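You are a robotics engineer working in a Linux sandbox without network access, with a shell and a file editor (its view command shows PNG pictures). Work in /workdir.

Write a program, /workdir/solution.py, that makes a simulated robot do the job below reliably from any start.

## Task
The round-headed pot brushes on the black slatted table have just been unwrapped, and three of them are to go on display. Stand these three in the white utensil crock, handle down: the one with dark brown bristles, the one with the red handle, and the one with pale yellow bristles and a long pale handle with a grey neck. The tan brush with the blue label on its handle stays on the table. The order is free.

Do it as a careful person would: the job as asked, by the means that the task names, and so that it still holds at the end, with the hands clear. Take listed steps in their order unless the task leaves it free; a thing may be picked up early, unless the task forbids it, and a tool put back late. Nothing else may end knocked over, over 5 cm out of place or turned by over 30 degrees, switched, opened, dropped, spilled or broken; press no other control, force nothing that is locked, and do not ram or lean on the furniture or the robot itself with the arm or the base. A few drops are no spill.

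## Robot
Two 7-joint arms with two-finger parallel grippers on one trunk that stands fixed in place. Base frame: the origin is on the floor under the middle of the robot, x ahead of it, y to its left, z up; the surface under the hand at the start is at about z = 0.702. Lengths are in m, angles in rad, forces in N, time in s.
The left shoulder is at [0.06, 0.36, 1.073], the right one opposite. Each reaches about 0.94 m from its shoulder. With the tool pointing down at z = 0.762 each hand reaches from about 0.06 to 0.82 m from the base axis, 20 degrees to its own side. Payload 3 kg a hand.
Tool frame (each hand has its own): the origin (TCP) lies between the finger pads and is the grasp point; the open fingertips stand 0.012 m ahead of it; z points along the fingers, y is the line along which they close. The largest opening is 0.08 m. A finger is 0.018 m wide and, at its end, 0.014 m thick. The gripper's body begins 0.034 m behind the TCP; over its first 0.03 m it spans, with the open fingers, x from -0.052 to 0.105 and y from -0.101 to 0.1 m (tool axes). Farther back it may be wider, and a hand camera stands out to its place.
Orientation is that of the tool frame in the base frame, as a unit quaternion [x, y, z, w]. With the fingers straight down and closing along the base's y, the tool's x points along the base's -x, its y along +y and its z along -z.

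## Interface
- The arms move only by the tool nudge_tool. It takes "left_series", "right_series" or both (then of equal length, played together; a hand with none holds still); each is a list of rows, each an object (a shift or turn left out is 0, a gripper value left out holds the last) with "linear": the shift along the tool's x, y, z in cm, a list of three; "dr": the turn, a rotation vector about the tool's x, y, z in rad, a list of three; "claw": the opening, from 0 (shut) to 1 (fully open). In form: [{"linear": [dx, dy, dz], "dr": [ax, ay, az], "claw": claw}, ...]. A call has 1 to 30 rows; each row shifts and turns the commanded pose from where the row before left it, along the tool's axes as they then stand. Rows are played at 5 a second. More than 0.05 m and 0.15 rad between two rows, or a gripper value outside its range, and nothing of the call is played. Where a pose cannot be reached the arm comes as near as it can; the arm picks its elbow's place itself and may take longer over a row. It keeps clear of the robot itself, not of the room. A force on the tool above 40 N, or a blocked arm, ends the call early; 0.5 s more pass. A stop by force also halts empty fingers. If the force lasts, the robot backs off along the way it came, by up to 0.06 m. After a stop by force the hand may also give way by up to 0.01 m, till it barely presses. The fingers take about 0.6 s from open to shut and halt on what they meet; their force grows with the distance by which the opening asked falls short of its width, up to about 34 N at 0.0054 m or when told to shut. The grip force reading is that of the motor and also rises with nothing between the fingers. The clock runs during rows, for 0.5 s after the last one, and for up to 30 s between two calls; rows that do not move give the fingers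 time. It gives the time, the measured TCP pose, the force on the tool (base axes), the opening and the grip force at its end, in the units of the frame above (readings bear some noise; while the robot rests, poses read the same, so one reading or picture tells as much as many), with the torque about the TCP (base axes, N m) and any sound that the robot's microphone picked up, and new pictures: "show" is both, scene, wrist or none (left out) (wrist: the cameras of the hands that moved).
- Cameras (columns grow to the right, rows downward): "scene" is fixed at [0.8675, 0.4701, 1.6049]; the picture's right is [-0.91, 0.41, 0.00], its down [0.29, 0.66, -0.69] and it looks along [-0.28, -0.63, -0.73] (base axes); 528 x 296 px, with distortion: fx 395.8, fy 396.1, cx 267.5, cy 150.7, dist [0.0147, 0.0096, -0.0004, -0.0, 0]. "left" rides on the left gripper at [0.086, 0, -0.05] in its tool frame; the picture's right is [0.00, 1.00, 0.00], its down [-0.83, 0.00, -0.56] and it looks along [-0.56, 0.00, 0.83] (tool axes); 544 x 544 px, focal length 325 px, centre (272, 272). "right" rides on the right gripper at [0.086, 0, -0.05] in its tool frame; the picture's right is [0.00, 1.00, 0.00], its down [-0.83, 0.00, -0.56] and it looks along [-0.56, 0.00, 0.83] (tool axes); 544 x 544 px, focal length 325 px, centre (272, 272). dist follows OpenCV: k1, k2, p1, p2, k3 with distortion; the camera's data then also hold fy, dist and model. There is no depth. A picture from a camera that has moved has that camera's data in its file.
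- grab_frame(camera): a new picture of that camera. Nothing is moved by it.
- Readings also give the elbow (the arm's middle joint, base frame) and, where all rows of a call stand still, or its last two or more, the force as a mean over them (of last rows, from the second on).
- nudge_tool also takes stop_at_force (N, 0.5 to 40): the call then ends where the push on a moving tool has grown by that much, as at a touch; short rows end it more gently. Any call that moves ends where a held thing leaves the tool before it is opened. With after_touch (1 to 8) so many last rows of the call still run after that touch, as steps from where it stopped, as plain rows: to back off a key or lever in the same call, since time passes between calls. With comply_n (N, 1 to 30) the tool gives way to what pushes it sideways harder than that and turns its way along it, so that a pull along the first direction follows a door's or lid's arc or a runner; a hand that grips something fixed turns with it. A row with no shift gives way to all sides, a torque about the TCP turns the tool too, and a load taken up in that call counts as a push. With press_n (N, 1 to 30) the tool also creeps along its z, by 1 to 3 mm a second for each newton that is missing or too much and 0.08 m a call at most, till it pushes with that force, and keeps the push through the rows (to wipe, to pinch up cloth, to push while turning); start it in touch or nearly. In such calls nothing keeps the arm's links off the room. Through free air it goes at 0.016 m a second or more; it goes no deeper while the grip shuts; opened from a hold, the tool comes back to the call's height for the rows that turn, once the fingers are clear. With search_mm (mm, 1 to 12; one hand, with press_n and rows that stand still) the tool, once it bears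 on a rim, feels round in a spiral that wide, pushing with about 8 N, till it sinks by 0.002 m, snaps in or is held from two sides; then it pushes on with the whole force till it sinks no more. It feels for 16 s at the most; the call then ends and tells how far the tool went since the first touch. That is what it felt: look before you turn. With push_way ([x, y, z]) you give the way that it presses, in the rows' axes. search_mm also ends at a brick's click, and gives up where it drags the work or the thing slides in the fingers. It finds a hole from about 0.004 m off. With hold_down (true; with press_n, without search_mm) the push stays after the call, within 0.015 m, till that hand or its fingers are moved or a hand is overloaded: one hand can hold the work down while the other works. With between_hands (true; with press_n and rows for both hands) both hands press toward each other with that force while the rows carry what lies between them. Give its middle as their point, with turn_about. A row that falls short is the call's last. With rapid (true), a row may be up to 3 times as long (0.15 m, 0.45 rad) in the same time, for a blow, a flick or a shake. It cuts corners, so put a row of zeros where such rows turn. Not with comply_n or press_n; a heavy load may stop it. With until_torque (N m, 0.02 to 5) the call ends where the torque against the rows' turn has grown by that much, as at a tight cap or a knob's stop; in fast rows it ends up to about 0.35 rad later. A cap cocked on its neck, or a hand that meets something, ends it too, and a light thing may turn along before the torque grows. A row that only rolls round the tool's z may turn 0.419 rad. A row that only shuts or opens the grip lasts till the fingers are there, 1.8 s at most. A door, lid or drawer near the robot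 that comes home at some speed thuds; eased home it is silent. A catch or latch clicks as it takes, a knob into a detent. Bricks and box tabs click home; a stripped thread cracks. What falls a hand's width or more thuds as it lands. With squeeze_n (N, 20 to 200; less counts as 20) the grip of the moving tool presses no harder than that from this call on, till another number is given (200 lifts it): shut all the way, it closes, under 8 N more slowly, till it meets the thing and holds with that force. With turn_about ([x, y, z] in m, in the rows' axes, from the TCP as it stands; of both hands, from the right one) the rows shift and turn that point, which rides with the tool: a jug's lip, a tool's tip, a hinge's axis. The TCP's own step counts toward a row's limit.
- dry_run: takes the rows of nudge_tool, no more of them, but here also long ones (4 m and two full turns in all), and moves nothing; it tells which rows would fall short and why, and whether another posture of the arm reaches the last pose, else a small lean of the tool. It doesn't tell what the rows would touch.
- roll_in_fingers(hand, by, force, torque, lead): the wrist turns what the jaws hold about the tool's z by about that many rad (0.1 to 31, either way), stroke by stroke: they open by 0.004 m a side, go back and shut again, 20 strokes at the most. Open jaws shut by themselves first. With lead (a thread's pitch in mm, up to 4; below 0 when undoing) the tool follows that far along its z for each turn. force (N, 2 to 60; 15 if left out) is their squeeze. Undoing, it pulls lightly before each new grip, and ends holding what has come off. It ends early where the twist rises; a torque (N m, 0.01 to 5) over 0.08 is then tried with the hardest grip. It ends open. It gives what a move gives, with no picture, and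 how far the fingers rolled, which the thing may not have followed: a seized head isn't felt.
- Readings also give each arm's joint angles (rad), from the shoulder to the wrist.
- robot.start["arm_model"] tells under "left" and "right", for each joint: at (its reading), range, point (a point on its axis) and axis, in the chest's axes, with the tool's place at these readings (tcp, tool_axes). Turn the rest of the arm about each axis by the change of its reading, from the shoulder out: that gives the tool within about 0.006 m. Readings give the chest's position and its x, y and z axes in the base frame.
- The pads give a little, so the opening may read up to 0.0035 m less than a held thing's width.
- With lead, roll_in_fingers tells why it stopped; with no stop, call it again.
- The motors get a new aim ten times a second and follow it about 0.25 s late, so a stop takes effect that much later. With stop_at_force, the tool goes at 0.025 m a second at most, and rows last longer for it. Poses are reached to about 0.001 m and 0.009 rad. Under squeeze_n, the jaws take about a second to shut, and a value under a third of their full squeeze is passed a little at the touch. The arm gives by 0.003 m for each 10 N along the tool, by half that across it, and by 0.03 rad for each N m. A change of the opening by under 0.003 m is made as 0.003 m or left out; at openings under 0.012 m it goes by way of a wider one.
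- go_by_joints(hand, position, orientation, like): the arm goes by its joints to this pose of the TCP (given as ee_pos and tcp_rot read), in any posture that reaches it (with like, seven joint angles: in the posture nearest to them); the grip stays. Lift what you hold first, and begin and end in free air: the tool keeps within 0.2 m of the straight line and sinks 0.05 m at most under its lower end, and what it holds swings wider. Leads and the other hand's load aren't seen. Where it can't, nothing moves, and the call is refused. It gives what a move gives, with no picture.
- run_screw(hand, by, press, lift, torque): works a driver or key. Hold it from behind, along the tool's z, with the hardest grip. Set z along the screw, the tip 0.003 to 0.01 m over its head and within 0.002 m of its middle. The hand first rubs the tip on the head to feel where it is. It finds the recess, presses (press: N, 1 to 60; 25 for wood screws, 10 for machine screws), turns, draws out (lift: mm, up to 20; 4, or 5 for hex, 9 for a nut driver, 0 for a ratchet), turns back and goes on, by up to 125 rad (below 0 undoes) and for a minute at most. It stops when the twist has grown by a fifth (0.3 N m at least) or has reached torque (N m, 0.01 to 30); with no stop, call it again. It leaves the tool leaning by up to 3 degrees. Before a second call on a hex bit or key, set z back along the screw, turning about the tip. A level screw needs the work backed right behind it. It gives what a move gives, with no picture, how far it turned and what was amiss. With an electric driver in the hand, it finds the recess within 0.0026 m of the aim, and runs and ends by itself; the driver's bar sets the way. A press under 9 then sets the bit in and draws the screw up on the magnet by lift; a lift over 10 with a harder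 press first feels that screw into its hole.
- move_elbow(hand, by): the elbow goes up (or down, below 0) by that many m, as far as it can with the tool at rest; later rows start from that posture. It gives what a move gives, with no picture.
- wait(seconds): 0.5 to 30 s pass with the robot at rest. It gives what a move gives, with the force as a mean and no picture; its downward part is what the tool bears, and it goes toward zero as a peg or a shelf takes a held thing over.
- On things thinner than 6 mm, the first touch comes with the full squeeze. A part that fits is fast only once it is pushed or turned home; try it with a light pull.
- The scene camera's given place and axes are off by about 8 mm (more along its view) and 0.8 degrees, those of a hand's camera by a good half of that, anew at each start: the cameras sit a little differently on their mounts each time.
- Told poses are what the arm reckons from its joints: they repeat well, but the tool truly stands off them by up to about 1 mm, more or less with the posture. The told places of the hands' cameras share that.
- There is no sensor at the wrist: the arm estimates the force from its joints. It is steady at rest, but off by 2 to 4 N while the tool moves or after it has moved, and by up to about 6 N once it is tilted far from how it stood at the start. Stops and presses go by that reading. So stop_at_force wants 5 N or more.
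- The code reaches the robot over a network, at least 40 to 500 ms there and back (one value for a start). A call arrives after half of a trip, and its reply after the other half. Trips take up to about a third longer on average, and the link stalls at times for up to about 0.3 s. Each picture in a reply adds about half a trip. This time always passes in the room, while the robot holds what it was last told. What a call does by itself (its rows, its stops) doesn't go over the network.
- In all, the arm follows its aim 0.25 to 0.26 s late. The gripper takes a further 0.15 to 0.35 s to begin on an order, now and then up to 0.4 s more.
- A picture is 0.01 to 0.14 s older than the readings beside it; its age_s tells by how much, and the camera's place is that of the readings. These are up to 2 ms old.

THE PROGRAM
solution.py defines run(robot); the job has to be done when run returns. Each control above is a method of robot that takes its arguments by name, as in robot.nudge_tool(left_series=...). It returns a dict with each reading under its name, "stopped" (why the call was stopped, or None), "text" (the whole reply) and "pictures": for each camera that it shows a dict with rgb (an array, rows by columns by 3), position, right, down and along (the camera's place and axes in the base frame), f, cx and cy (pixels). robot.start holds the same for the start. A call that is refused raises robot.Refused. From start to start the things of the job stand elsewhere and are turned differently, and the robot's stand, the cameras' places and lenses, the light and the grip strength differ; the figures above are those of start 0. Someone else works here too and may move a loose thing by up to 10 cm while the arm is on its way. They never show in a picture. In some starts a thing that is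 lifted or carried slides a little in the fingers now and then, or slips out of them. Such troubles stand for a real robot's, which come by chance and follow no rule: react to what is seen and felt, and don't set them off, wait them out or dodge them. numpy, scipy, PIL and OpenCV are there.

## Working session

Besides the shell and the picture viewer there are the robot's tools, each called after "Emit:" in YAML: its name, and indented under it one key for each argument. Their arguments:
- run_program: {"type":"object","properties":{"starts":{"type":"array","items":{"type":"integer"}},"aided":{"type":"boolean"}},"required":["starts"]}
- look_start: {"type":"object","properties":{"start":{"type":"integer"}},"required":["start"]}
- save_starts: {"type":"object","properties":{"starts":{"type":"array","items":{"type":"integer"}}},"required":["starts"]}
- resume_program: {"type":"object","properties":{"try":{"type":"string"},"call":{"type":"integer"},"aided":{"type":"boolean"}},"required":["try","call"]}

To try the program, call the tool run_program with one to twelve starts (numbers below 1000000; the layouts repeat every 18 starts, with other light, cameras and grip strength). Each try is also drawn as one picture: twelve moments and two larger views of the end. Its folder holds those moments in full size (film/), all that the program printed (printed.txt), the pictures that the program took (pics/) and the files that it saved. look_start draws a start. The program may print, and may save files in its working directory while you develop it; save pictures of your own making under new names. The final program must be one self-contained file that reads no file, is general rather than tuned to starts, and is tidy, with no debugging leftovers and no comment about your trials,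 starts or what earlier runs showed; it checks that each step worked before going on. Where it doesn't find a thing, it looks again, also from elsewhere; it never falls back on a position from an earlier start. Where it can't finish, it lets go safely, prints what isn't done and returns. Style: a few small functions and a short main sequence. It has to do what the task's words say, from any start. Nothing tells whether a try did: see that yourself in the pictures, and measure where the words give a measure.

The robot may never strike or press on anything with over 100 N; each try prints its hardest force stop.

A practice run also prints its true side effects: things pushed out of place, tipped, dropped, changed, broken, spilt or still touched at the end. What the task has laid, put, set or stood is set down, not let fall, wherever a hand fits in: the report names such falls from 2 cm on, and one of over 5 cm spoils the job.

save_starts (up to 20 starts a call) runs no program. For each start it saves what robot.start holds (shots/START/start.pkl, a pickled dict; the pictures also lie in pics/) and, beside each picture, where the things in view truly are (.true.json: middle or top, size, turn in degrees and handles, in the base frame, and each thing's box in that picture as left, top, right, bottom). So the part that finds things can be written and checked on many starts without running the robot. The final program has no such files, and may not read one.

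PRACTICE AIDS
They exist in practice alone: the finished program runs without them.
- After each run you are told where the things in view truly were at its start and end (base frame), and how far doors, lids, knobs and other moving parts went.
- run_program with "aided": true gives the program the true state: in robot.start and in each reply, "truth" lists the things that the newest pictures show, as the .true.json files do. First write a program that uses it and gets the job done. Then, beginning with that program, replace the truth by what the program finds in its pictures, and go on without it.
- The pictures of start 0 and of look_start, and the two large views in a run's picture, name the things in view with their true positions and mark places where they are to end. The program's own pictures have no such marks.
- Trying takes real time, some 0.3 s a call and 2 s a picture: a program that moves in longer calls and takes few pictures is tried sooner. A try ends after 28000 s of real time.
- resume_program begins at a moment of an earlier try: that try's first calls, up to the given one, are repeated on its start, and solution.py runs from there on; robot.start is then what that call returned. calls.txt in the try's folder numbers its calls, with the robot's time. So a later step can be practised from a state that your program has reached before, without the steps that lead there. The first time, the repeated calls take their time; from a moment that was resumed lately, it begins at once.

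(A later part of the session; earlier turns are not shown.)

View /workdir/tmp/right0.png

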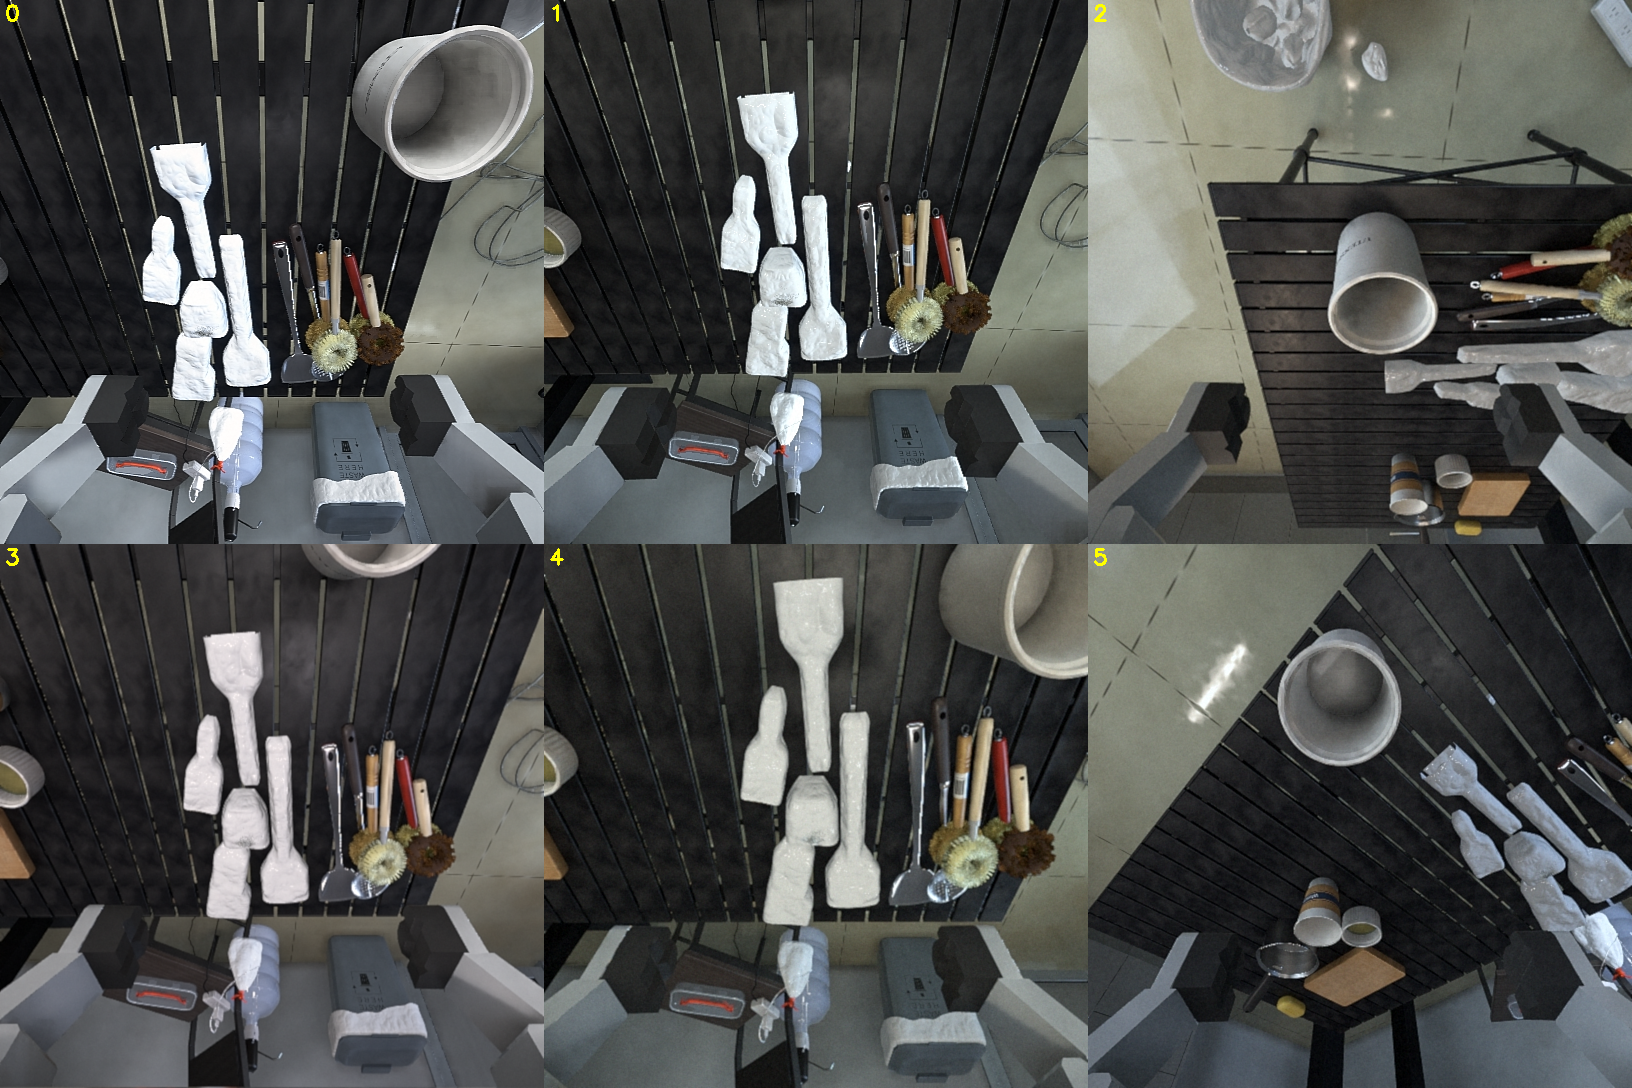

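```bash
cd /workdir; cat > tmp/z.py <<'E'
import pickle,cv2,numpy as np
def crop(s,c,x0,y0,x1,y1,k):
    d=pickle.load(open(f'shots/{s}/start.pkl','rb'))
    im=d['pictures'][c]['rgb'][y0:y1,x0:x1]
    return cv2.resize(im,None,fx=k,fy=k,interpolation=cv2.INTER_CUBIC)
m=np.hstack([crop(4,'right',340,140,530,380,4),crop(0,'left',0,230,190,470,4)])
cv2.imwrite('tmp/z.png',m[...,::-1])
E
python3 tmp/z.py
cat > kin.py <<'E'
import numpy as np
from scipy.spatial.transform import Rotation as Rot
class Arm:
    def __init__(s, model, chest):
        s.at=np.array(model['at']); s.lim=np.array(model['range'])
        s.pt=np.array(model['point'])+chest; s.ax=np.array(model['axis']); s.ax/=np.linalg.norm(s.ax,axis=1)[:,None]
        s.tcp=np.array(model['tcp'])+chest; s.R=Rot.from_matrix(np.array(model['tool_axes']).T).as_matrix()
        s.K=[np.array([[0,-a[2],a[1]],[a[2],0,-a[0]],[-a[1],a[0],0]]) for a in s.ax]
    def fk(s,q):
        R=np.eye(3);t=np.zeros(3);P=[];A=[]
        for i in range(7):
            P.append(R@s.pt[i]+t);A.append(R@s.ax[i])
            d=q[i]-s.at[i];K=s.K[i]
            Ri=np.eye(3)+np.sin(d)*K+(1-np.cos(d))*K@K
            t=t+R@(s.pt[i]-Ri@s.pt[i]);R=R@Ri
        return R@s.tcp+t,R@s.R,np.array(P),np.array(A)
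    def ik(s,p,R,q0,it=80,m=0.03):
        q=np.array(q0,float)
        for _ in range(it):
            p1,R1,P,A=s.fk(q)
            e=np.r_[p-p1,0.3*Rot.from_matrix(R@R1.T).as_rotvec()]
            if np.linalg.norm(e)<2e-4: return q,True
            J=np.vstack([np.cross(A,p1-P).T,0.3*A.T])
            dq=J.T@np.linalg.solve(J@J.T+1e-4*np.eye(6),e)
            dq*=min(1,0.4/np.abs(dq).max())
            q=np.clip(q+dq,s.lim[:,0]+m,s.lim[:,1]-m)
        return q,False
E
cat > tmp/k1.py <<'E'
import pickle,sys;sys.path.insert(0,'.')
from kin import *
np.set_printoptions(precision=3,suppress=True)
d=pickle.load(open('shots/0/start.pkl','rb'))
for h in ['left','right']:
    a=Arm(d['arm_model'][h],np.array(d['chest position']))
    print(a.fk(a.at)[:2]); print(a.fk(np.zeros(7)))
    R0=np.diag([-1,1,-1.])
    for lean in [0,15,30,45]:
        R=Rot.from_euler('y',-lean,degrees=True).as_matrix()@R0
        for y in [-0.1,0,0.1]:
            best=None
            for x in np.arange(0.6,1,0.01):
                q,ok=a.ik(np.array([x,y,0.73]),R,a.at)
                if ok: best=(x,q)
            print(h,lean,y,best)
E
python3 tmp/k1.py
```

```text
(array([0.493, 0.172, 1.073]), array([[-1.   , -0.   , -0.002],
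       [-0.   ,  1.   ,  0.001],
       [ 0.002,  0.001, -1.   ]]))
(array([-0.028,  0.36 ,  1.98 ]), array([[ 1.,  0., -0.],
       [-0.,  1.,  0.],
       [ 0., -0.,  1.]]), array([[ 0.06 ,  0.36 ,  1.073],
       [ 0.06 ,  0.36 ,  1.073],
       [ 0.06 ,  0.36 ,  1.389],
       [ 0.143,  0.36 ,  1.389],
       [ 0.06 ,  0.36 ,  1.773],
       [ 0.06 ,  0.36 ,  1.773],
       [-0.028,  0.36 ,  1.88 ]]), array([[ 0.,  0., -1.],
       [ 0.,  1.,  0.],
       [ 0.,  0., -1.],
       [ 0.,  1.,  0.],
       [ 0.,  0., -1.],
       [ 0.,  1., -0.],
       [ 0., -0., -1.]]))
left 0 -0.1 (np.float64(0.7000000000000001), array([ 0.558,  1.368,  0.15 ,  0.731, -0.17 ,  1.052,  0.673]))
left 0 0 (np.float64(0.7600000000000001), array([ 0.425,  1.355,  0.112,  0.752, -0.127,  1.04 ,  0.513]))
left 0 0.1 (np.float64(0.8100000000000002), array([ 0.309,  1.456,  0.074,  0.56 , -0.082,  1.127,  0.352]))
left 15 -0.1 (np.float64(0.7500000000000001), array([ 0.582,  1.464,  0.079,  0.607, -0.291,  0.869,  0.748]))
left 15 0 (np.float64(0.8100000000000002), array([ 0.442,  1.457,  0.06 ,  0.626, -0.231,  0.833,  0.578]))
left 15 0.1 (np.float64(0.8500000000000002), array([ 0.311,  1.421,  0.045,  0.697, -0.176,  0.78 ,  0.422]))
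left 30 -0.1 (np.float64(0.7800000000000001), array([ 0.611,  1.489, -0.037,  0.642, -0.45 ,  0.622,  0.933]))
left 30 0 (np.float64(0.8400000000000002), array([ 0.465,  1.495, -0.038,  0.647, -0.367,  0.557,  0.741]))
left 30 0.1 (np.float64(0.8800000000000002), array([ 0.327,  1.475, -0.027,  0.698, -0.295,  0.488,  0.558]))
left 45 -0.1 (np.float64(0.8000000000000002), array([ 0.662,  1.593, -0.254,  0.544, -0.585,  0.462,  1.204]))
left 45 0 (np.float64(0.8500000000000002), array([ 0.547,  1.508, -0.291,  0.734, -0.536,  0.275,  1.101]))
left 45 0.1 (np.float64(0.8900000000000002), array([ 0.399,  1.513, -0.261,  0.751, -0.43 ,  0.179,  0.878]))
(array([ 0.522, -0.216,  1.124]), array([[-1.   , -0.   , -0.001],
       [-0.   ,  1.   , -0.   ],
       [ 0.001, -0.   , -1.   ]]))
(array([-0.028, -0.36 ,  1.98 ]), array([[ 1.,  0., -0.],
       [-0.,  1.,  0.],
       [ 0., -0.,  1.]]), array([[ 0.06 , -0.36 ,  1.073],
       [ 0.06 , -0.36 ,  1.073],
       [ 0.06 , -0.36 ,  1.389],
       [ 0.143, -0.36 ,  1.389],
       [ 0.06 , -0.36 ,  1.773],
       [ 0.06 , -0.36 ,  1.773],
       [-0.028, -0.36 ,  1.88 ]]), array([[ 0.,  0.,  1.],
       [ 0.,  1.,  0.],
       [-0.,  0.,  1.],
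       [ 0.,  1.,  0.],
       [ 0., -0.,  1.],
       [ 0.,  1., -0.],
       [-0.,  0.,  1.]]))
right 0 -0.1 (np.float64(0.8100000000000002), array([ 0.295,  1.453,  0.113,  0.567, -0.124,  1.125,  0.362]))
right 0 0 (np.float64(0.7600000000000001), array([ 0.407,  1.357,  0.152,  0.751, -0.172,  1.042,  0.527]))
right 0 0.1 (np.float64(0.7000000000000001), array([ 0.539,  1.371,  0.193,  0.73 , -0.217,  1.055,  0.687]))
right 15 -0.1 (np.float64(0.8500000000000002), array([ 0.297,  1.422,  0.076,  0.697, -0.216,  0.783,  0.434]))
right 15 0 (np.float64(0.8100000000000002), array([ 0.429,  1.459,  0.095,  0.625, -0.274,  0.836,  0.59 ]))
right 15 0.1 (np.float64(0.7500000000000001), array([ 0.567,  1.466,  0.121,  0.606, -0.341,  0.873,  0.761]))
right 30 -0.1 (np.float64(0.8800000000000002), array([ 0.318,  1.475, -0.008,  0.696, -0.322,  0.491,  0.567]))
right 30 0 (np.float64(0.8400000000000002), array([ 0.454,  1.495, -0.012,  0.645, -0.403,  0.561,  0.752]))
right 30 0.1 (np.float64(0.7800000000000001), array([ 0.597,  1.489, -0.001,  0.639, -0.496,  0.628,  0.946]))
right 45 -0.1 (np.float64(0.8900000000000002), array([ 0.394,  1.512, -0.252,  0.749, -0.449,  0.18 ,  0.888]))
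right 45 0 (np.float64(0.8500000000000002), array([ 0.537,  1.505, -0.269,  0.731, -0.575,  0.281,  1.117]))
right 45 0.1 (np.float64(0.8000000000000002), array([ 0.642,  1.596, -0.199,  0.529, -0.653,  0.476,  1.217]))
```

View /workdir/tmp/z.png

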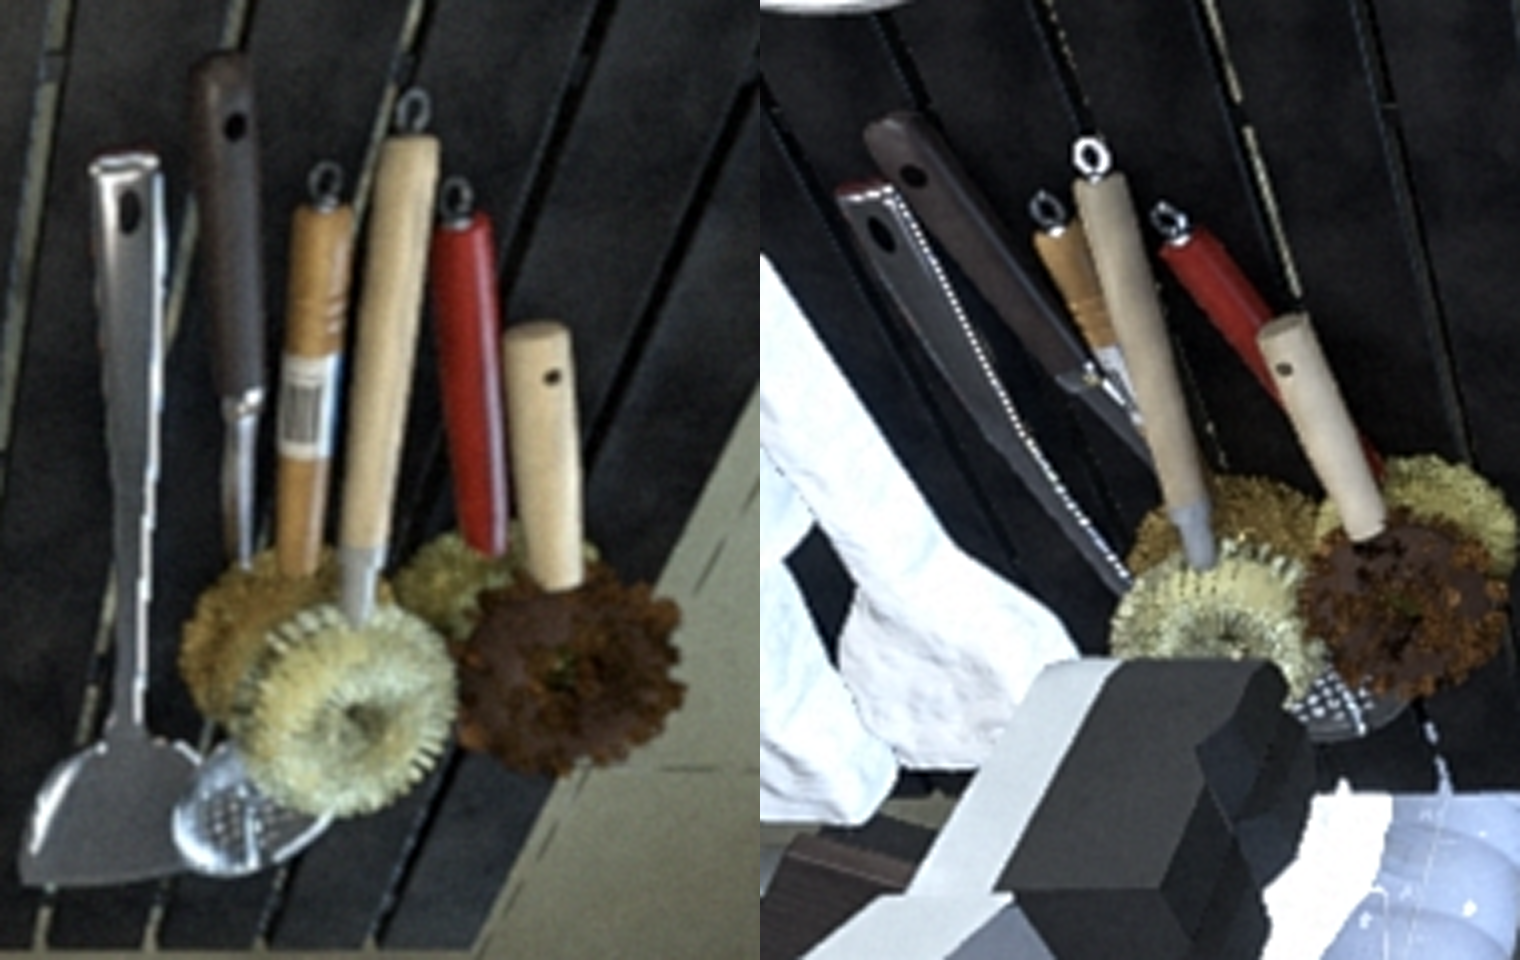

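```bash
cd /workdir; cat > base.py <<'E'
import pickle, time
import cv2
np.set_printoptions(precision=4,suppress=True,linewidth=200)
def unit(v):
    v=np.asarray(v,float); return v/np.linalg.norm(v)
def frame(z,x):
    z=unit(z); x=unit(np.asarray(x,float)-np.dot(x,z)*z); return np.c_[x,np.cross(z,x),z]
CAMP=np.array([0.086,0,-0.05]); CAMR=frame([-0.56,0,0.828],[0,1,0])
class Bot:
    def __init__(s,robot):
        s.r=robot; s.now=robot.start; s.log=[]
        import os
        am=robot.start.get('arm_model')
        s.arm={h:Arm(am[h],np.array(robot.start['chest position'])) for h in ('left','right')} if am else None
    def pose(s,h):
        return np.array(s.now[h+'_ee_pos']),Rot.from_quat(s.now[h+'_tcp_rot']).as_matrix()
    def q(s,h): return np.array(s.now[h+'_joint angles'])
    def go(s,h,p,R=None,claw=None,step=0.04,turn=0.12,**kw):
        p0,R0=s.pose(h)
        R=R0 if R is None else R
        w=Rot.from_matrix(R0.T@R).as_rotvec()
        n=int(max(1,np.ceil(np.linalg.norm(p-p0)/step),np.ceil(np.linalg.norm(w)/turn)))
        rows=[]
        for i in range(n):
            Ri=R0@Rot.from_rotvec(w*i/n).as_matrix()
            row={'linear':(100*Ri.T@(p-p0)/n).tolist(),'dr':(w/n).tolist()}
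            if claw is not None: row['claw']=claw
            rows.append(row)
        for k in range(0,n,30):
            s.now=s.r.nudge_tool(**{h+'_series':rows[k:k+30]},**kw)
            if s.now['stopped']: break
        p1,R1=s.pose(h)
        print('go',h,p,'err',p1-p,round(np.linalg.norm(Rot.from_matrix(R1@R.T).as_rotvec()),4),'stop',s.now['stopped'],'F',s.now[h+'_wrist_force'],'w',s.now[h+'_grip_width'],'t',s.now['clock'],'q',s.q(h))
    def joints(s,h,p,R,like=None):
        kw={} if like is None else {'like':list(map(float,like))}
        s.now=s.r.go_by_joints(hand=h,position=list(map(float,p)),orientation=Rot.from_matrix(R).as_quat().tolist(),**kw)
        p1,R1=s.pose(h)
        print('joints',h,p,'err',p1-p,round(np.linalg.norm(Rot.from_matrix(R1@R.T).as_rotvec()),4),'stop',s.now['stopped'],'t',s.now['clock'],'q',s.q(h))
    def snap(s,c,tag=''):
        r=s.r.grab_frame(camera=c)
        s.log.append((tag,c,r))
        return r['pictures'][c]
    def save(s):
        pickle.dump(s.log,open('log.pkl','wb'))
def look_pose(target,dirn,dist,down):
    z=unit(dirn); y=unit(np.asarray(down,float)-np.dot(down,z)*z); C=np.c_[np.cross(y,z),y,z]
    R=C@CAMR.T
    return np.asarray(target)-dist*z-R@CAMP,R
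E
cat > ex1.py <<'E'
def run(robot):
    b=Bot(robot)
    print(robot.start['truth'])
    T={t['name']:t for t in robot.start['truth']} if isinstance(robot.start['truth'],list) else None
    c=np.array([0.80,-0.05,0.73])
    for d,dist in [([0.5,0,-0.83],0.3),([0.3,0,-1],0.22),([0.3,0.5,-1],0.25),([0.2,1,-0.5],0.3)]:
        p,R=look_pose(c,d,dist,[1,0,0])
        print(b.arm['right'].ik(p,R,b.q('right')))
        b.go('right',p,R); b.snap('right')
    print(b.log[-1][2].keys(), b.log[-1][2]['text'],b.now['text'])
    b.go('right',np.array([0.55,-0.35,1.1]),frame([0,0,-1],[-1,0,0]))
    for d,dist in [([0.3,-0.5,-1],0.25),([0.2,-1,-0.4],0.28)]:
        p,R=look_pose(c,d,dist,[1,0,0])
        print(b.arm['left'].ik(p,R,b.q('left')))
        b.go('left',p,R); b.snap('left')
    b.save()
E
cat kin.py base.py ex1.py > solution.py
```

```text
(no output)
```

Emit:
run_program:
  starts: [0]
  aided: true

```text
start 0: the program ran to its end; ended at 15 s after 13 calls; force stops 0; side effects: none; picture: runs/002_start0/film.png
truly, at the start (base frame, m): coir pot brush middle [0.827, -0.029, 0.746], turned 16.0 degrees; utensil crock middle [0.476, -0.051, 0.782], turned -22.0 degrees; nylon pot brush middle [0.798, -0.102, 0.739], turned 4.0 degrees; red-handled pot brush middle [0.806, -0.049, 0.716], turned 21.0 degrees; sauce ladle sleeve middle [0.649, -0.335, 0.709]
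truly, at the end (base frame, m): coir pot brush middle [0.827, -0.029, 0.746], turned 16.0 degrees; utensil crock middle [0.476, -0.051, 0.782], turned -22.0 degrees; nylon pot brush middle [0.798, -0.102, 0.739], turned 4.0 degrees; red-handled pot brush middle [0.806, -0.049, 0.716], turned 21.0 degrees; sisal pot brush middle [0.808, -0.116, 0.719], turned 9.0 degrees; skimmer middle [0.842, -0.129, 0.713], turned 15.0 degrees; wok turner middle [0.87, -0.171, 0.711], turned 10.0 degrees; ladle sleeve middle [0.849, -0.273, 0.711]; sauce ladle sleeve middle [0.649, -0.335, 0.709]; laundry brush middle [0.825, -0.339, 0.738], turned 5.0 degrees; laundry brush sleeve middle [0.822, -0.339, 0.718]; flat brush sleeve middle [0.728, -0.4, 0.71]
5] err [-0.0002 -0.0004 -0.0003] 0.0047 stop None F [-1.5, 0.2, 0.5] w 0.0799 t 2.6 q [ 0.312  0.775  0.168  1.271 -0.105  1.155  0.478]
(array([ 0.3233,  1.1813,  0.1116,  0.6797, -0.0013,  1.5497,  0.3846]), False)
go right [ 0.8039 -0.05    0.8673] err [-0.0373 -0.0001  0.0325] 0.127 stop None F [-1.8, 0.8, 1.4] w 0.0799 t 4.1 q [ 0.354  1.234  0.138  0.508 -0.059  1.564  0.417]
(array([0.0995, 1.4474, 0.4984, 0.2616, 0.0017, 1.7002, 0.1575]), False)
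go right [ 0.8002 -0.1243  0.8786] err [-0.0197  0.0357  0.0095] 0.2419 stop None F [-1.9, -1.0, 0.8] w 0.0799 t 5.6 q [0.222 1.288 0.227 0.464 0.075 1.58  0.262]
(array([-0.461 ,  1.4957,  0.9488,  0.8004,  0.01  ,  1.6031, -0.2191]), False)
go right [ 0.8055 -0.2421  0.826 ] err [-0.0138  0.0761  0.0313] 0.4474 stop None F [-1.1, 1.0, 1.0] w 0.0799 t 7.5 q [-0.033  1.398  0.469  0.459  0.201  1.609 -0.035]
dict_keys(['stopped', 'text', 'taken', 'truth', 'pictures']) taken clock: 7.5
left_ee_pos: [0.4932, 0.1718, 1.073]
left_tcp_rot: [0.0, 1.0, 0.0, -0.001]
left_wrist_force: [-0.3, 0.5, 0.3]
left_wrist_torque: [-0.05, -0.25, 0.0]
left_grip_width: 0.0799
left_grip_force: 0.0
left_joint angles: [0.286, -0.225, 0.119, 2.314, 0.03, 1.054, 0.386]
left_elbow: [0.066, 0.348, 1.3991]
right_ee_pos: [0.7917, -0.166, 0.8573]
right_tcp_rot: [-0.065, 0.932, 0.321, -0.153]
right_wrist_force: [-1.1, 1.0, 1.0]
right_wrist_torque: [0.21, -0.09, -0.1]
right_grip_width: 0.0799
right_grip_force: 0.1
right_joint angles: [-0.033, 1.398, 0.469, 0.459, 0.201, 1.609, -0.035]
right_elbow: [0.3849, -0.3329, 1.0548]
right hand out of reach, approached as far as the arm can: row 5 (row 5: the arm is stretched; short by 0.021 m and 0.105 rad)
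right joints allow a turn about the tool's z of: [2.094, -3.665]
chest position: [0.0001, 0.0, 1.073]
chest axes: [[1.0, -0.0001, 0.0], [0.0001, 1.0, 0.0], [0.0, 0.0, 1.0]]
go right [ 0.55 -0.35  1.1 ] err [-0.0004  0.0002  0.0003] 0.0063 stop None F [-2.0, 0.3, 1.7] w 0.0799 t 10.8 q [-0.286 -0.202  0.288  2.211  0.068  1.124 -0.031]
(array([0.1423, 1.3178, 0.5192, 0.5457, 0.0064, 1.5005, 0.2611]), False)
go left [0.8002 0.0243 0.8786] err [-0.0317  0.0162  0.0191] 0.0606 stop None F [-2.0, 2.1, -1.0] w 0.0799 t 13.9 q [0.255 1.304 0.185 0.443 0.293 1.571 0.222]
(array([-0.2888,  1.5828,  0.9853,  0.6876,  0.0593,  1.5324, -0.223 ]), False)
go left [0.8077 0.1311 0.8025] err [-0.03   -0.0638  0.0678] 0.56 stop None F [-1.7, 2.1, -0.1] w 0.0799 t 15.3 q [0.12  1.353 0.363 0.497 0.314 1.527 0.07 ]
```

```bash
cd /workdir; ls -R runs/002_start0; head -c 2500 runs/002_start0/printed.txt; cat runs/002_start0/calls.txt | cut -c1-200; cat > tmp/mlog.py <<'E'
import pickle,cv2,numpy as np,sys,glob
d=sys.argv[1]
fs=sorted(glob.glob(d+'/pics/*.png'))
sel=[int(a) for a in sys.argv[2:]] or range(len(fs))
ims=[]
for i in sel:
    im=cv2.imread(fs[i]); o=np.zeros((544,544,3),np.uint8); o[:im.shape[0],:im.shape[1]]=im[:544,:544]
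    cv2.putText(o,f'{i} '+fs[i].split('/')[-1],(5,20),0,0.6,(0,255,255),2); ims.append(o)
while len(ims)%3: ims.append(np.zeros_like(ims[0]))
cv2.imwrite('tmp/m.png',np.vstack([np.hstack(ims[i:i+3]) for i in range(0,len(ims),3)]))
print(len(fs))
E
python3 tmp/mlog.py runs/002_start0
```

```text
runs/002_start0:
calls.txt
film
film.png
log.pkl
pics
printed.txt
solution.py

runs/002_start0/film:
00_0s.png
01_0s.png
02_6s.png
03_6s.png
04_6s.png
05_6s.png
06_11s.png
07_11s.png
08_11s.png
09_11s.png
10_15s.png
11_15s.png

runs/002_start0/pics:
000_left.json
000_left.png
000_right.json
000_right.png
000_scene.json
000_scene.png
002_right.json
002_right.png
004_right.json
004_right.png
007_right.json
007_right.png
009_right.json
009_right.png
013_left.json
013_left.png
015_left.json
015_left.png
[{'name': 'coir pot brush', 'centre': [0.827, -0.029, 0.746], 'size': [0.175, 0.08, 0.033], 'yaw': 16.0, 'tilt': 17, 'foot_top_z': [0.704, 0.788]}, {'name': 'utensil crock', 'centre': [0.476, -0.051, 0.782], 'size': [0.125, 0.122, 0.16], 'yaw': -22.0, 'tilt': 0, 'foot_top_z': [0.702, 0.862]}, {'name': 'nylon pot brush', 'centre': [0.798, -0.102, 0.739], 'size': [0.269, 0.08, 0.033], 'yaw': 4.0, 'tilt': 19, 'foot_top_z': [0.683, 0.795]}, {'name': 'red-handled pot brush', 'centre': [0.806, -0.049, 0.716], 'size': [0.235, 0.08, 0.033], 'yaw': 21.0, 'tilt': 3, 'foot_top_z': [0.694, 0.738]}, {'name': 'sauce ladle sleeve', 'centre': [0.649, -0.335, 0.709], 'corners': [[0.765, -0.339, 0.703], [0.764, -0.316, 0.703], [0.535, -0.306, 0.713], [0.54, -0.377, 0.702]], 'top_z': 0.735}]
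(array([ 0.2923,  0.7774,  0.1982,  1.2702, -0.1272,  1.1548,  0.492 ]), True)
go right [ 0.7285 -0.05    0.9325] err [-0.0002 -0.0004 -0.0003] 0.0047 stop None F [-1.5, 0.2, 0.5] w 0.0799 t 2.6 q [ 0.312  0.775  0.168  1.271 -0.105  1.155  0.478]
(array([ 0.3233,  1.1813,  0.1116,  0.6797, -0.0013,  1.5497,  0.3846]), False)
go right [ 0.8039 -0.05    0.8673] err [-0.0373 -0.0001  0.0325] 0.127 stop None F [-1.8, 0.8, 1.4] w 0.0799 t 4.1 q [ 0.354  1.234  0.138  0.508 -0.059  1.564  0.417]
(array([0.0995, 1.4474, 0.4984, 0.2616, 0.0017, 1.7002, 0.1575]), False)
go right [ 0.8002 -0.1243  0.8786] err [-0.0197  0.0357  0.0095] 0.2419 stop None F [-1.9, -1.0, 0.8] w 0.0799 t 5.6 q [0.222 1.288 0.227 0.464 0.075 1.58  0.262]
(array([-0.461 ,  1.4957,  0.9488,  0.8004,  0.01  ,  1.6031, -0.2191]), False)
go right [ 0.8055 -0.2421  0.826 ] err [-0.0138  0.0761  0.0313] 0.4474 stop None F [-1.1, 1.0, 1.0] w 0.0799 t 7.5 q [-0.033  1.398  0.469  0.459  0.201  1.609 -0.035]
dict_keys(['stopped', 'text', 'taken', 'truth', 'pictures']) taken clock: 7.5
left_ee_pos: [0.4932, 0.1718, 1.073]
left_tcp_rot: [0.0, 1.0, 0.0, -0.001]
left_wrist_force: [-0.3, 0.5, 0.3]
left_wrist_torque: [-0.05, -0.25, 0.0]
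left_grip_width: 0.0799
left_grip_force: 0.0
left_joint angles: [0.286, -0.225, 0.119, 2.314, 0.03, 1.054, 0.386]
left_elbow: [0.066, 0.348, 1.3991]
right_ee_pos: [0.7917, -0.166, 0.8573]
right_tcp_rot: [-0.065, 0.932, 0.321, -0.153]
right_wrist_force: [-1.1, 1.0, 1.0]
right_wrist_torque: [0.21, -0.09, -0.1]
right_grip_width: 0.0799
right_grip_force: 0.1
right_joint angles: [-0.033, 1.398, 0.469, 0.459, 0.201, 1.609, -0.035]
right_elbow: [0.3849, -0.3329, 1.0548]
right hand out of reach, approached as f1 2.6 s nudge_tool
2 2.7 s grab_frame
3 4.1 s nudge_tool
4 4.2 s grab_frame
5 5.6 s nudge_tool
6 5.7 s grab_frame
7 7.5 s nudge_tool
8 7.5 s grab_frame
9 10.8 s nudge_tool
10 13.9 s nudge_tool
11 14.0 s grab_frame
12 15.3 s nudge_tool
13 15.4 s grab_frame
9
```

View /workdir/tmp/m.png

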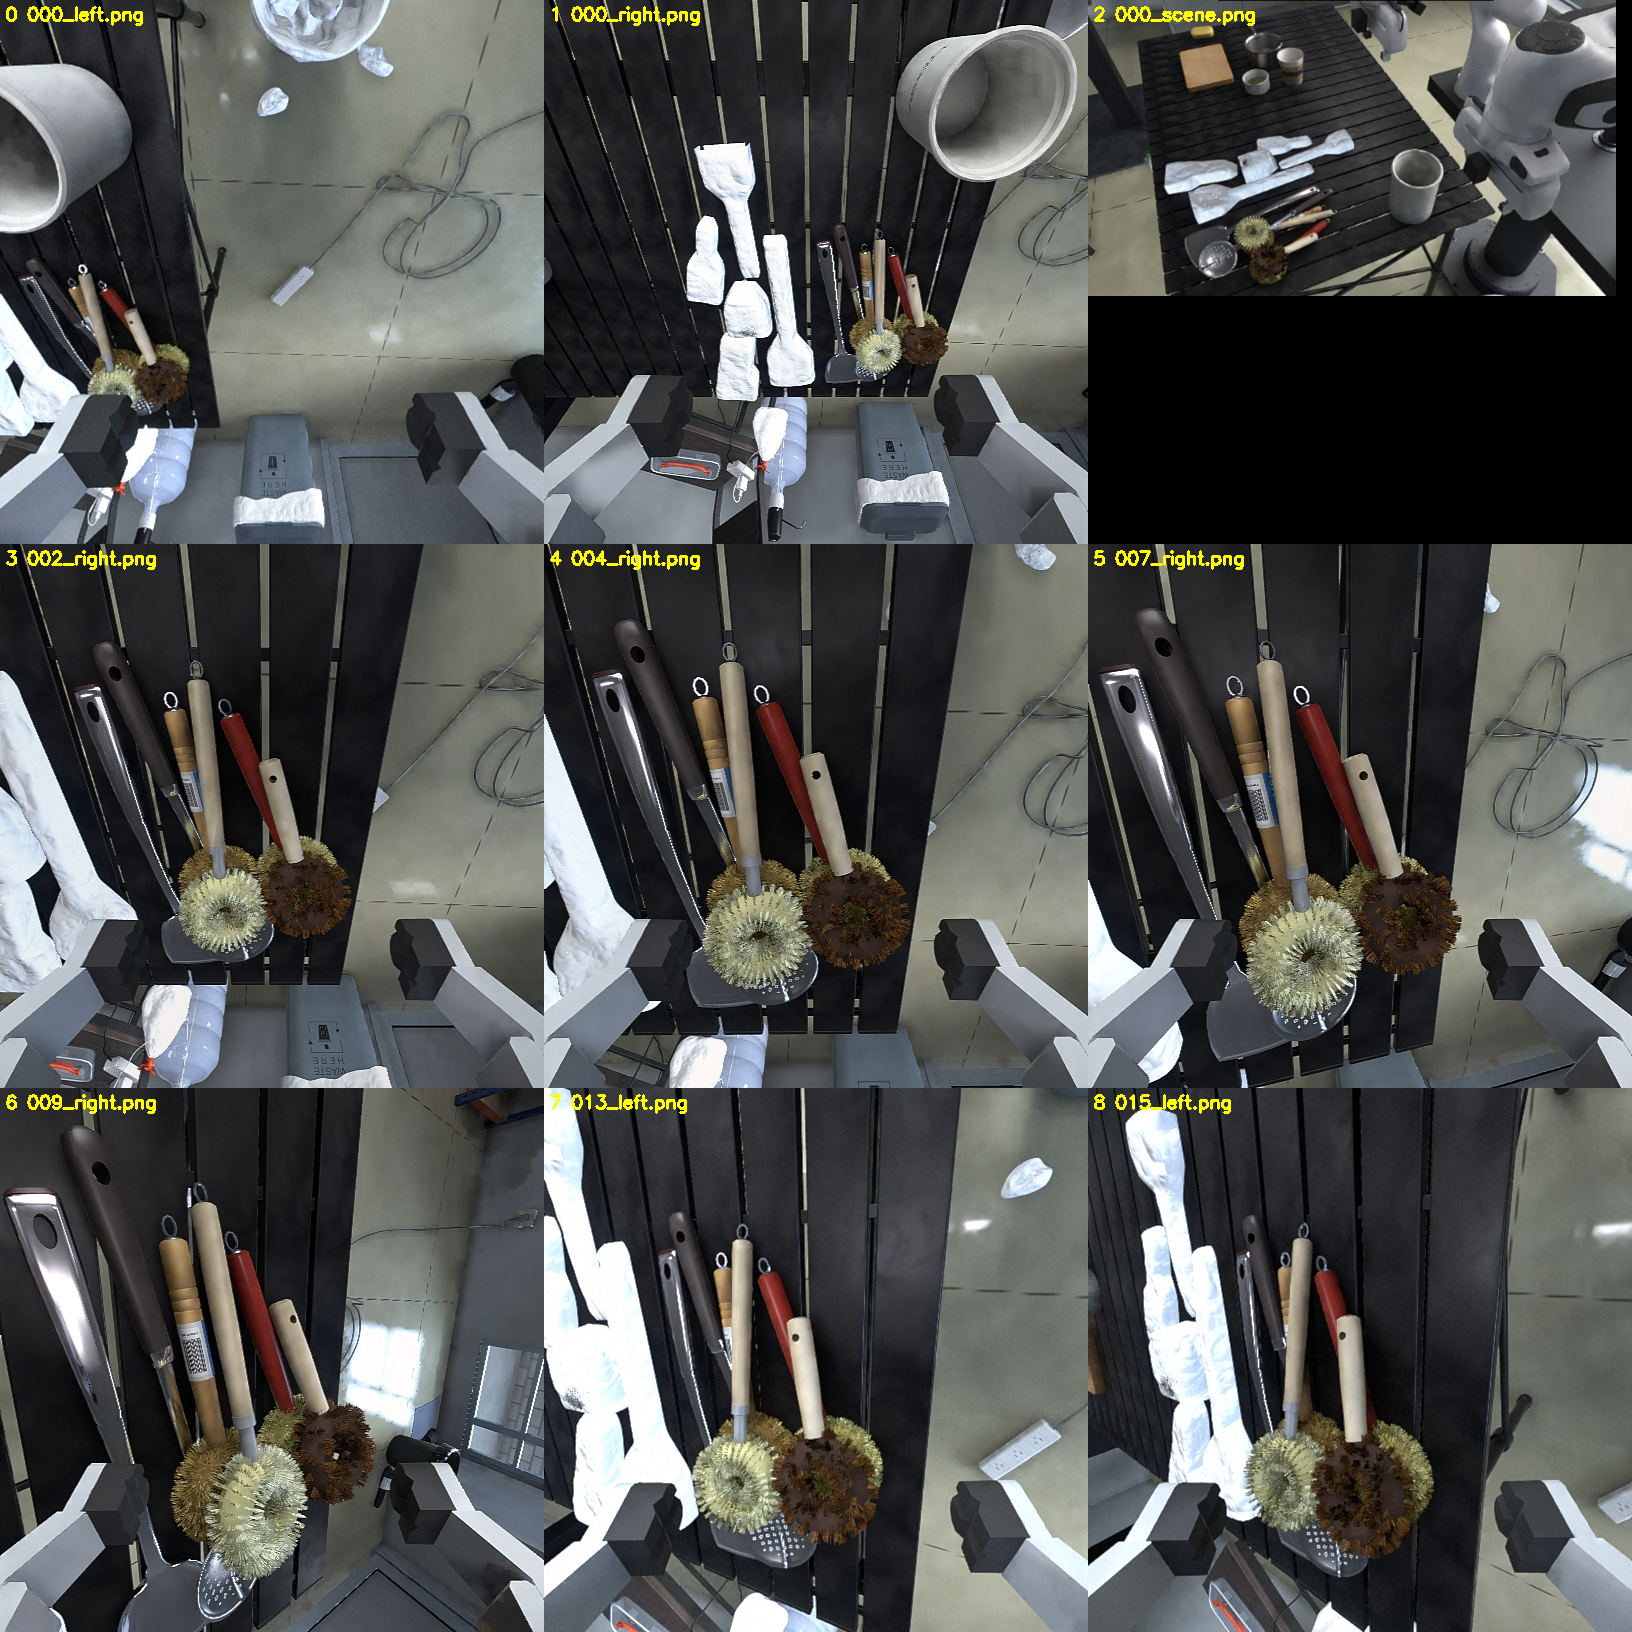

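```bash
cd /workdir; cat > tmp/tri.py <<'E'
import pickle,numpy as np
np.set_printoptions(precision=4,suppress=True)
L=pickle.load(open('runs/002_start0/log.pkl','rb'))
P=[r['pictures'][c] for t,c,r in L]
off=[(0,544),(544,544),(1088,544),(0,1088),(544,1088),(1088,1088)]
def tri(pts):
    A=np.zeros((3,3));b=np.zeros(3);rs=[]
    for p,o,uv in zip(P,off,pts):
        if uv is None: continue
        u,v=uv[0]-o[0],uv[1]-o[1]
        d=p['along']+p['right']*(u-p['cx'])/p['f']+p['down']*(v-p['cy'])/p['f'];d/=np.linalg.norm(d)
        M=np.eye(3)-np.outer(d,d);A+=M;b+=M@p['position'];rs.append((M,p['position']))
    x=np.linalg.solve(A,b);return x,np.array([np.linalg.norm(M@(x-c)) for M,c in rs])
pts={'n_end':[(198,683),(732,665),(1271,665),(204,1207),(742,1243),(1302,1241)],
'n_neck':[(218,850),(752,858),(1297,870),(244,1420),(739,1408),(1290,1405)],
'n_head':[(224,908),(757,934),(1305,955),(256,1514),(736,1478),(1284,1480)],
'c_end':[(270,762),(812,757),(1354,760),(281,1304),(800,1322),(1350,1320)],
'c_neck':[(294,860),(843,873),(1392,874),(317,1410),(814,1435),(1355,1438)],
'c_head':[(310,895),(857,916),(1411,922),(334,1452),(828,1483),(1366,1497)],
'r_end':[(230,716),(767,706),(1306,707),(238,1254),(769,1275),(1325,1272)],
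's_end':[(174,712),(705,701),(1238,701),(173,1243),(722,1270),(1286,1268)]}
X={}
for k,v in pts.items(): X[k],e=tri(v);print(k,X[k],e)
for a,b in [('n_end','n_neck'),('n_end','n_head'),('c_end','c_neck'),('c_end','c_head')]:
    d=X[b]-X[a];print(a,b,np.linalg.norm(d),np.degrees(np.arctan2(d[1],d[0])),np.degrees(np.arcsin(d[2]/np.linalg.norm(d))))
for t in L[1][2]['truth']:print(t)
E
python3 tmp/tri.py
```

```text
n_end [ 0.6881 -0.1089  0.7142] [0.0009 0.0017 0.0016 0.0024 0.002  0.0021]
n_neck [ 0.8258 -0.1005  0.7476] [0.0014 0.0027 0.0018 0.0026 0.0027 0.0028]
n_head [ 0.8912 -0.0991  0.7604] [0.0033 0.0029 0.0029 0.0021 0.0032 0.0063]
c_end [ 0.7514 -0.0524  0.7212] [0.0005 0.0004 0.0013 0.0003 0.0002 0.0004]
c_neck [ 0.8381 -0.029   0.7464] [0.0007 0.0011 0.0015 0.0026 0.0018 0.0016]
c_head [ 0.8778 -0.0138  0.7535] [0.0015 0.0027 0.0003 0.0013 0.0001 0.0039]
r_end [ 0.7147 -0.0855  0.7128] [0.0004 0.001  0.001  0.0016 0.0011 0.0018]
s_end [ 0.7108 -0.1311  0.7157] [0.001  0.0024 0.001  0.0024 0.0025 0.0021]
n_end n_neck 0.14194867778929113 3.4987181584052816 13.600685362330017
n_end n_head 0.20853759604557198 2.772742522526173 12.808281582971542
c_end c_neck 0.09324148587842598 15.14416212489908 15.647823376289162
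c_end c_head 0.13599818465792676 17.022745277140036 13.711261501172439
{'name': 'coir pot brush', 'centre': [0.827, -0.029, 0.746], 'size': [0.175, 0.08, 0.033], 'yaw': 16.0, 'tilt': 17, 'foot_top_z': [0.704, 0.788]}
{'name': 'utensil crock', 'centre': [0.476, -0.051, 0.782], 'size': [0.125, 0.122, 0.16], 'yaw': -22.0, 'tilt': 0, 'foot_top_z': [0.702, 0.862]}
{'name': 'nylon pot brush', 'centre': [0.798, -0.102, 0.739], 'size': [0.269, 0.08, 0.033], 'yaw': 4.0, 'tilt': 19, 'foot_top_z': [0.683, 0.795]}
{'name': 'red-handled pot brush', 'centre': [0.806, -0.049, 0.716], 'size': [0.235, 0.08, 0.033], 'yaw': 21.0, 'tilt': 3, 'foot_top_z': [0.694, 0.738]}
{'name': 'sisal pot brush', 'centre': [0.808, -0.116, 0.719], 'size': [0.239, 0.08, 0.033], 'yaw': 9.0, 'tilt': 12, 'foot_top_z': [0.686, 0.751]}
{'name': 'skimmer', 'centre': [0.842, -0.129, 0.713], 'size': [0.385, 0.09, 0.019], 'yaw': 15.0, 'tilt': 13, 'foot_top_z': [0.69, 0.736]}
{'name': 'wok turner', 'centre': [0.87, -0.171, 0.711], 'size': [0.366, 0.094, 0.034], 'yaw': 10.0, 'tilt': 3, 'foot_top_z': [0.684, 0.738]}
{'name': 'ladle sleeve', 'centre': [0.849, -0.273, 0.711], 'corners': [[1.019, -0.312, 0.726], [1.014, -0.215, 0.714], [0.677, -0.267, 0.704], [0.678, -0.297, 0.704]], 'top_z': 0.742}
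{'name': 'laundry brush', 'centre': [0.825, -0.339, 0.738], 'size': [0.08, 0.064, 0.024], 'yaw': 5.0, 'tilt': 0, 'foot_top_z': [0.726, 0.75]}
{'name': 'laundry brush sleeve', 'centre': [0.822, -0.339, 0.718], 'corners': [[0.87, -0.38, 0.728], [0.87, -0.297, 0.728], [0.771, -0.322, 0.704], [0.771, -0.358, 0.704]], 'top_z': 0.754}
{'name': 'sauce ladle sleeve', 'centre': [0.649, -0.335, 0.709], 'corners': [[0.765, -0.339, 0.703], [0.764, -0.316, 0.703], [0.535, -0.306, 0.713], [0.54, -0.377, 0.702]], 'top_z': 0.735}
{'name': 'flat brush sleeve', 'centre': [0.728, -0.4, 0.71], 'corners': [[0.812, -0.387, 0.702], [0.647, -0.375, 0.704], [0.644, -0.388, 0.704], [0.8, -0.446, 0.712]], 'top_z': 0.725}
{'name': 'shoe brush sleeve', 'centre': [0.978, -0.377, 0.714], 'corners': [[1.076, -0.345, 0.714], [0.886, -0.342, 0.704], [0.88, -0.38, 0.704], [1.061, -0.434, 0.725]], 'top_z': 0.742}
```

```bash
cd /workdir; cat > ex2.py <<'E'
def rot(ax,deg): return Rot.from_rotvec(unit(ax)*np.radians(deg)).as_matrix()
DOWN=np.diag([-1.,1,-1]); Z=np.array([0,0,1.])
def claw(b,h,w,**kw):
    b.now=b.r.nudge_tool(**{h+'_series':[{'claw':w/0.08}]*3},**kw)
    print('claw',h,w,b.now[h+'_grip_width'],b.now[h+'_grip_force'],b.now[h+'_wrist_force'],b.now['stopped'],b.now['clock'])
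def truth(b,n):
    for t in b.log[-1][2]['truth']:
        if n in t['name']: print('   ',t)
def one(b,name,end,head,s,lean,azim,tipoff,mouth,tipl,crock):
    A,B='right','left'
    u=unit(head-end); sh=np.linalg.norm(head-end)
    g=end+s*u; yaw=np.degrees(np.arctan2(u[1],u[0]))
    R=rot(Z,yaw)@rot([0,1,0],-lean)@DOWN
    print(name,b.arm[A].ik(g,R,b.q(A)))
    b.go(A,np.r_[g[:2]-0.1*u[:2],0.98],R,claw=0.45)
    b.go(A,g-0.05*R[:,2],R); b.snap(A,'pre')
    b.go(A,g-0.002*R[:,2],R,stop_at_force=8); b.snap(A,'at')
    claw(b,A,0)
    pA,RA=b.pose(A)
    ul=RA.T@u; hl=RA.T@(head-pA); nl=unit(np.array([0,0,1.])-ul[2]*ul)
    b.go(A,g-0.08*R[:,2],R,step=0.02); b.snap(A,'lift'); truth(b,name)
    b.go(A,np.r_[g[:2]-0.12*u[:2],0.95],R)
    H=np.array([0.62,-0.05,1.0])
    uw=unit([0,1,1]); nw=unit([0,1,-1])
    RA=frame(nw,uw)@frame(nl,ul).T
    RB=frame(-uw,[-1,0,0])
    b.go(B,H+0.14*uw,RB,claw=1)
    b.go(A,H-RA@hl,RA); b.snap(B,'offer'); truth(b,name); b.snap('scene')
    b.go(B,H+0.06*uw,RB); b.snap(B,'near')
    b.go(B,H+0.022*uw,RB,stop_at_force=8); print(b.now['text'])
    claw(b,B,0); b.snap(B,'both'); b.snap('scene');truth(b,name)
    claw(b,A,0.06)
    pA,RA=b.pose(A)
    b.go(A,pA-0.1*RA[:,2],RA); b.snap(A,'given'); truth(b,name)
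    b.go(A,np.array([0.55,-0.35,1.1]),DOWN)
    L=0.022+sh+tipl
    e=rot(Z,azim)[:,0]
    tip=np.r_[crock,0.715]+tipoff*e; m=np.r_[crock,0.862]+mouth*e
    ax=unit(m-tip)
    x=np.cross(e,Z); x=x if x[0]<0 else -x
    RB=frame(-ax,x)
    b.go(B,np.r_[H[:2],0.9+L+0.05],RB)
    b.go(B,m+(L+0.05)*ax,RB); b.snap(B,'over'); b.snap(A)
    b.go(B,tip+(L+0.03)*ax,RB,stop_at_force=10)
    b.go(B,tip+(L-0.012)*ax,RB,stop_at_force=5,step=0.003); print(b.pose(B)[0]+L*b.pose(B)[1][:,2]); b.snap('scene'); truth(b,name)
    claw(b,B,0.045)
    pB,RB=b.pose(B)
    b.go(B,pB+0.15*Z,RB); b.snap(B,'done'); b.snap('scene'); truth(b,'brush')
def run(robot):
    b=Bot(robot)
    c=np.array([0.476,-0.051])
    try:
        one(b,'coir',np.array([0.7514,-0.0524,0.7212]),np.array([0.8778,-0.0138,0.7555]),0.06,15,90,-0.008,0.012,0,c)
        one(b,'nylon',np.array([0.6881,-0.1089,0.7142]),np.array([0.8912,-0.0991,0.7604]),0.115,13,215,0.01,0.033,0.02,c)
        one(b,'red',np.array([0.7147,-0.0855,0.7128]),np.array([0.878,-0.022,0.719]),0.07,5,330,0.01,0.033,0.02,c)
    finally: b.save()
E
cat kin.py base.py ex2.py > solution.py
```

```text
(no output)
```

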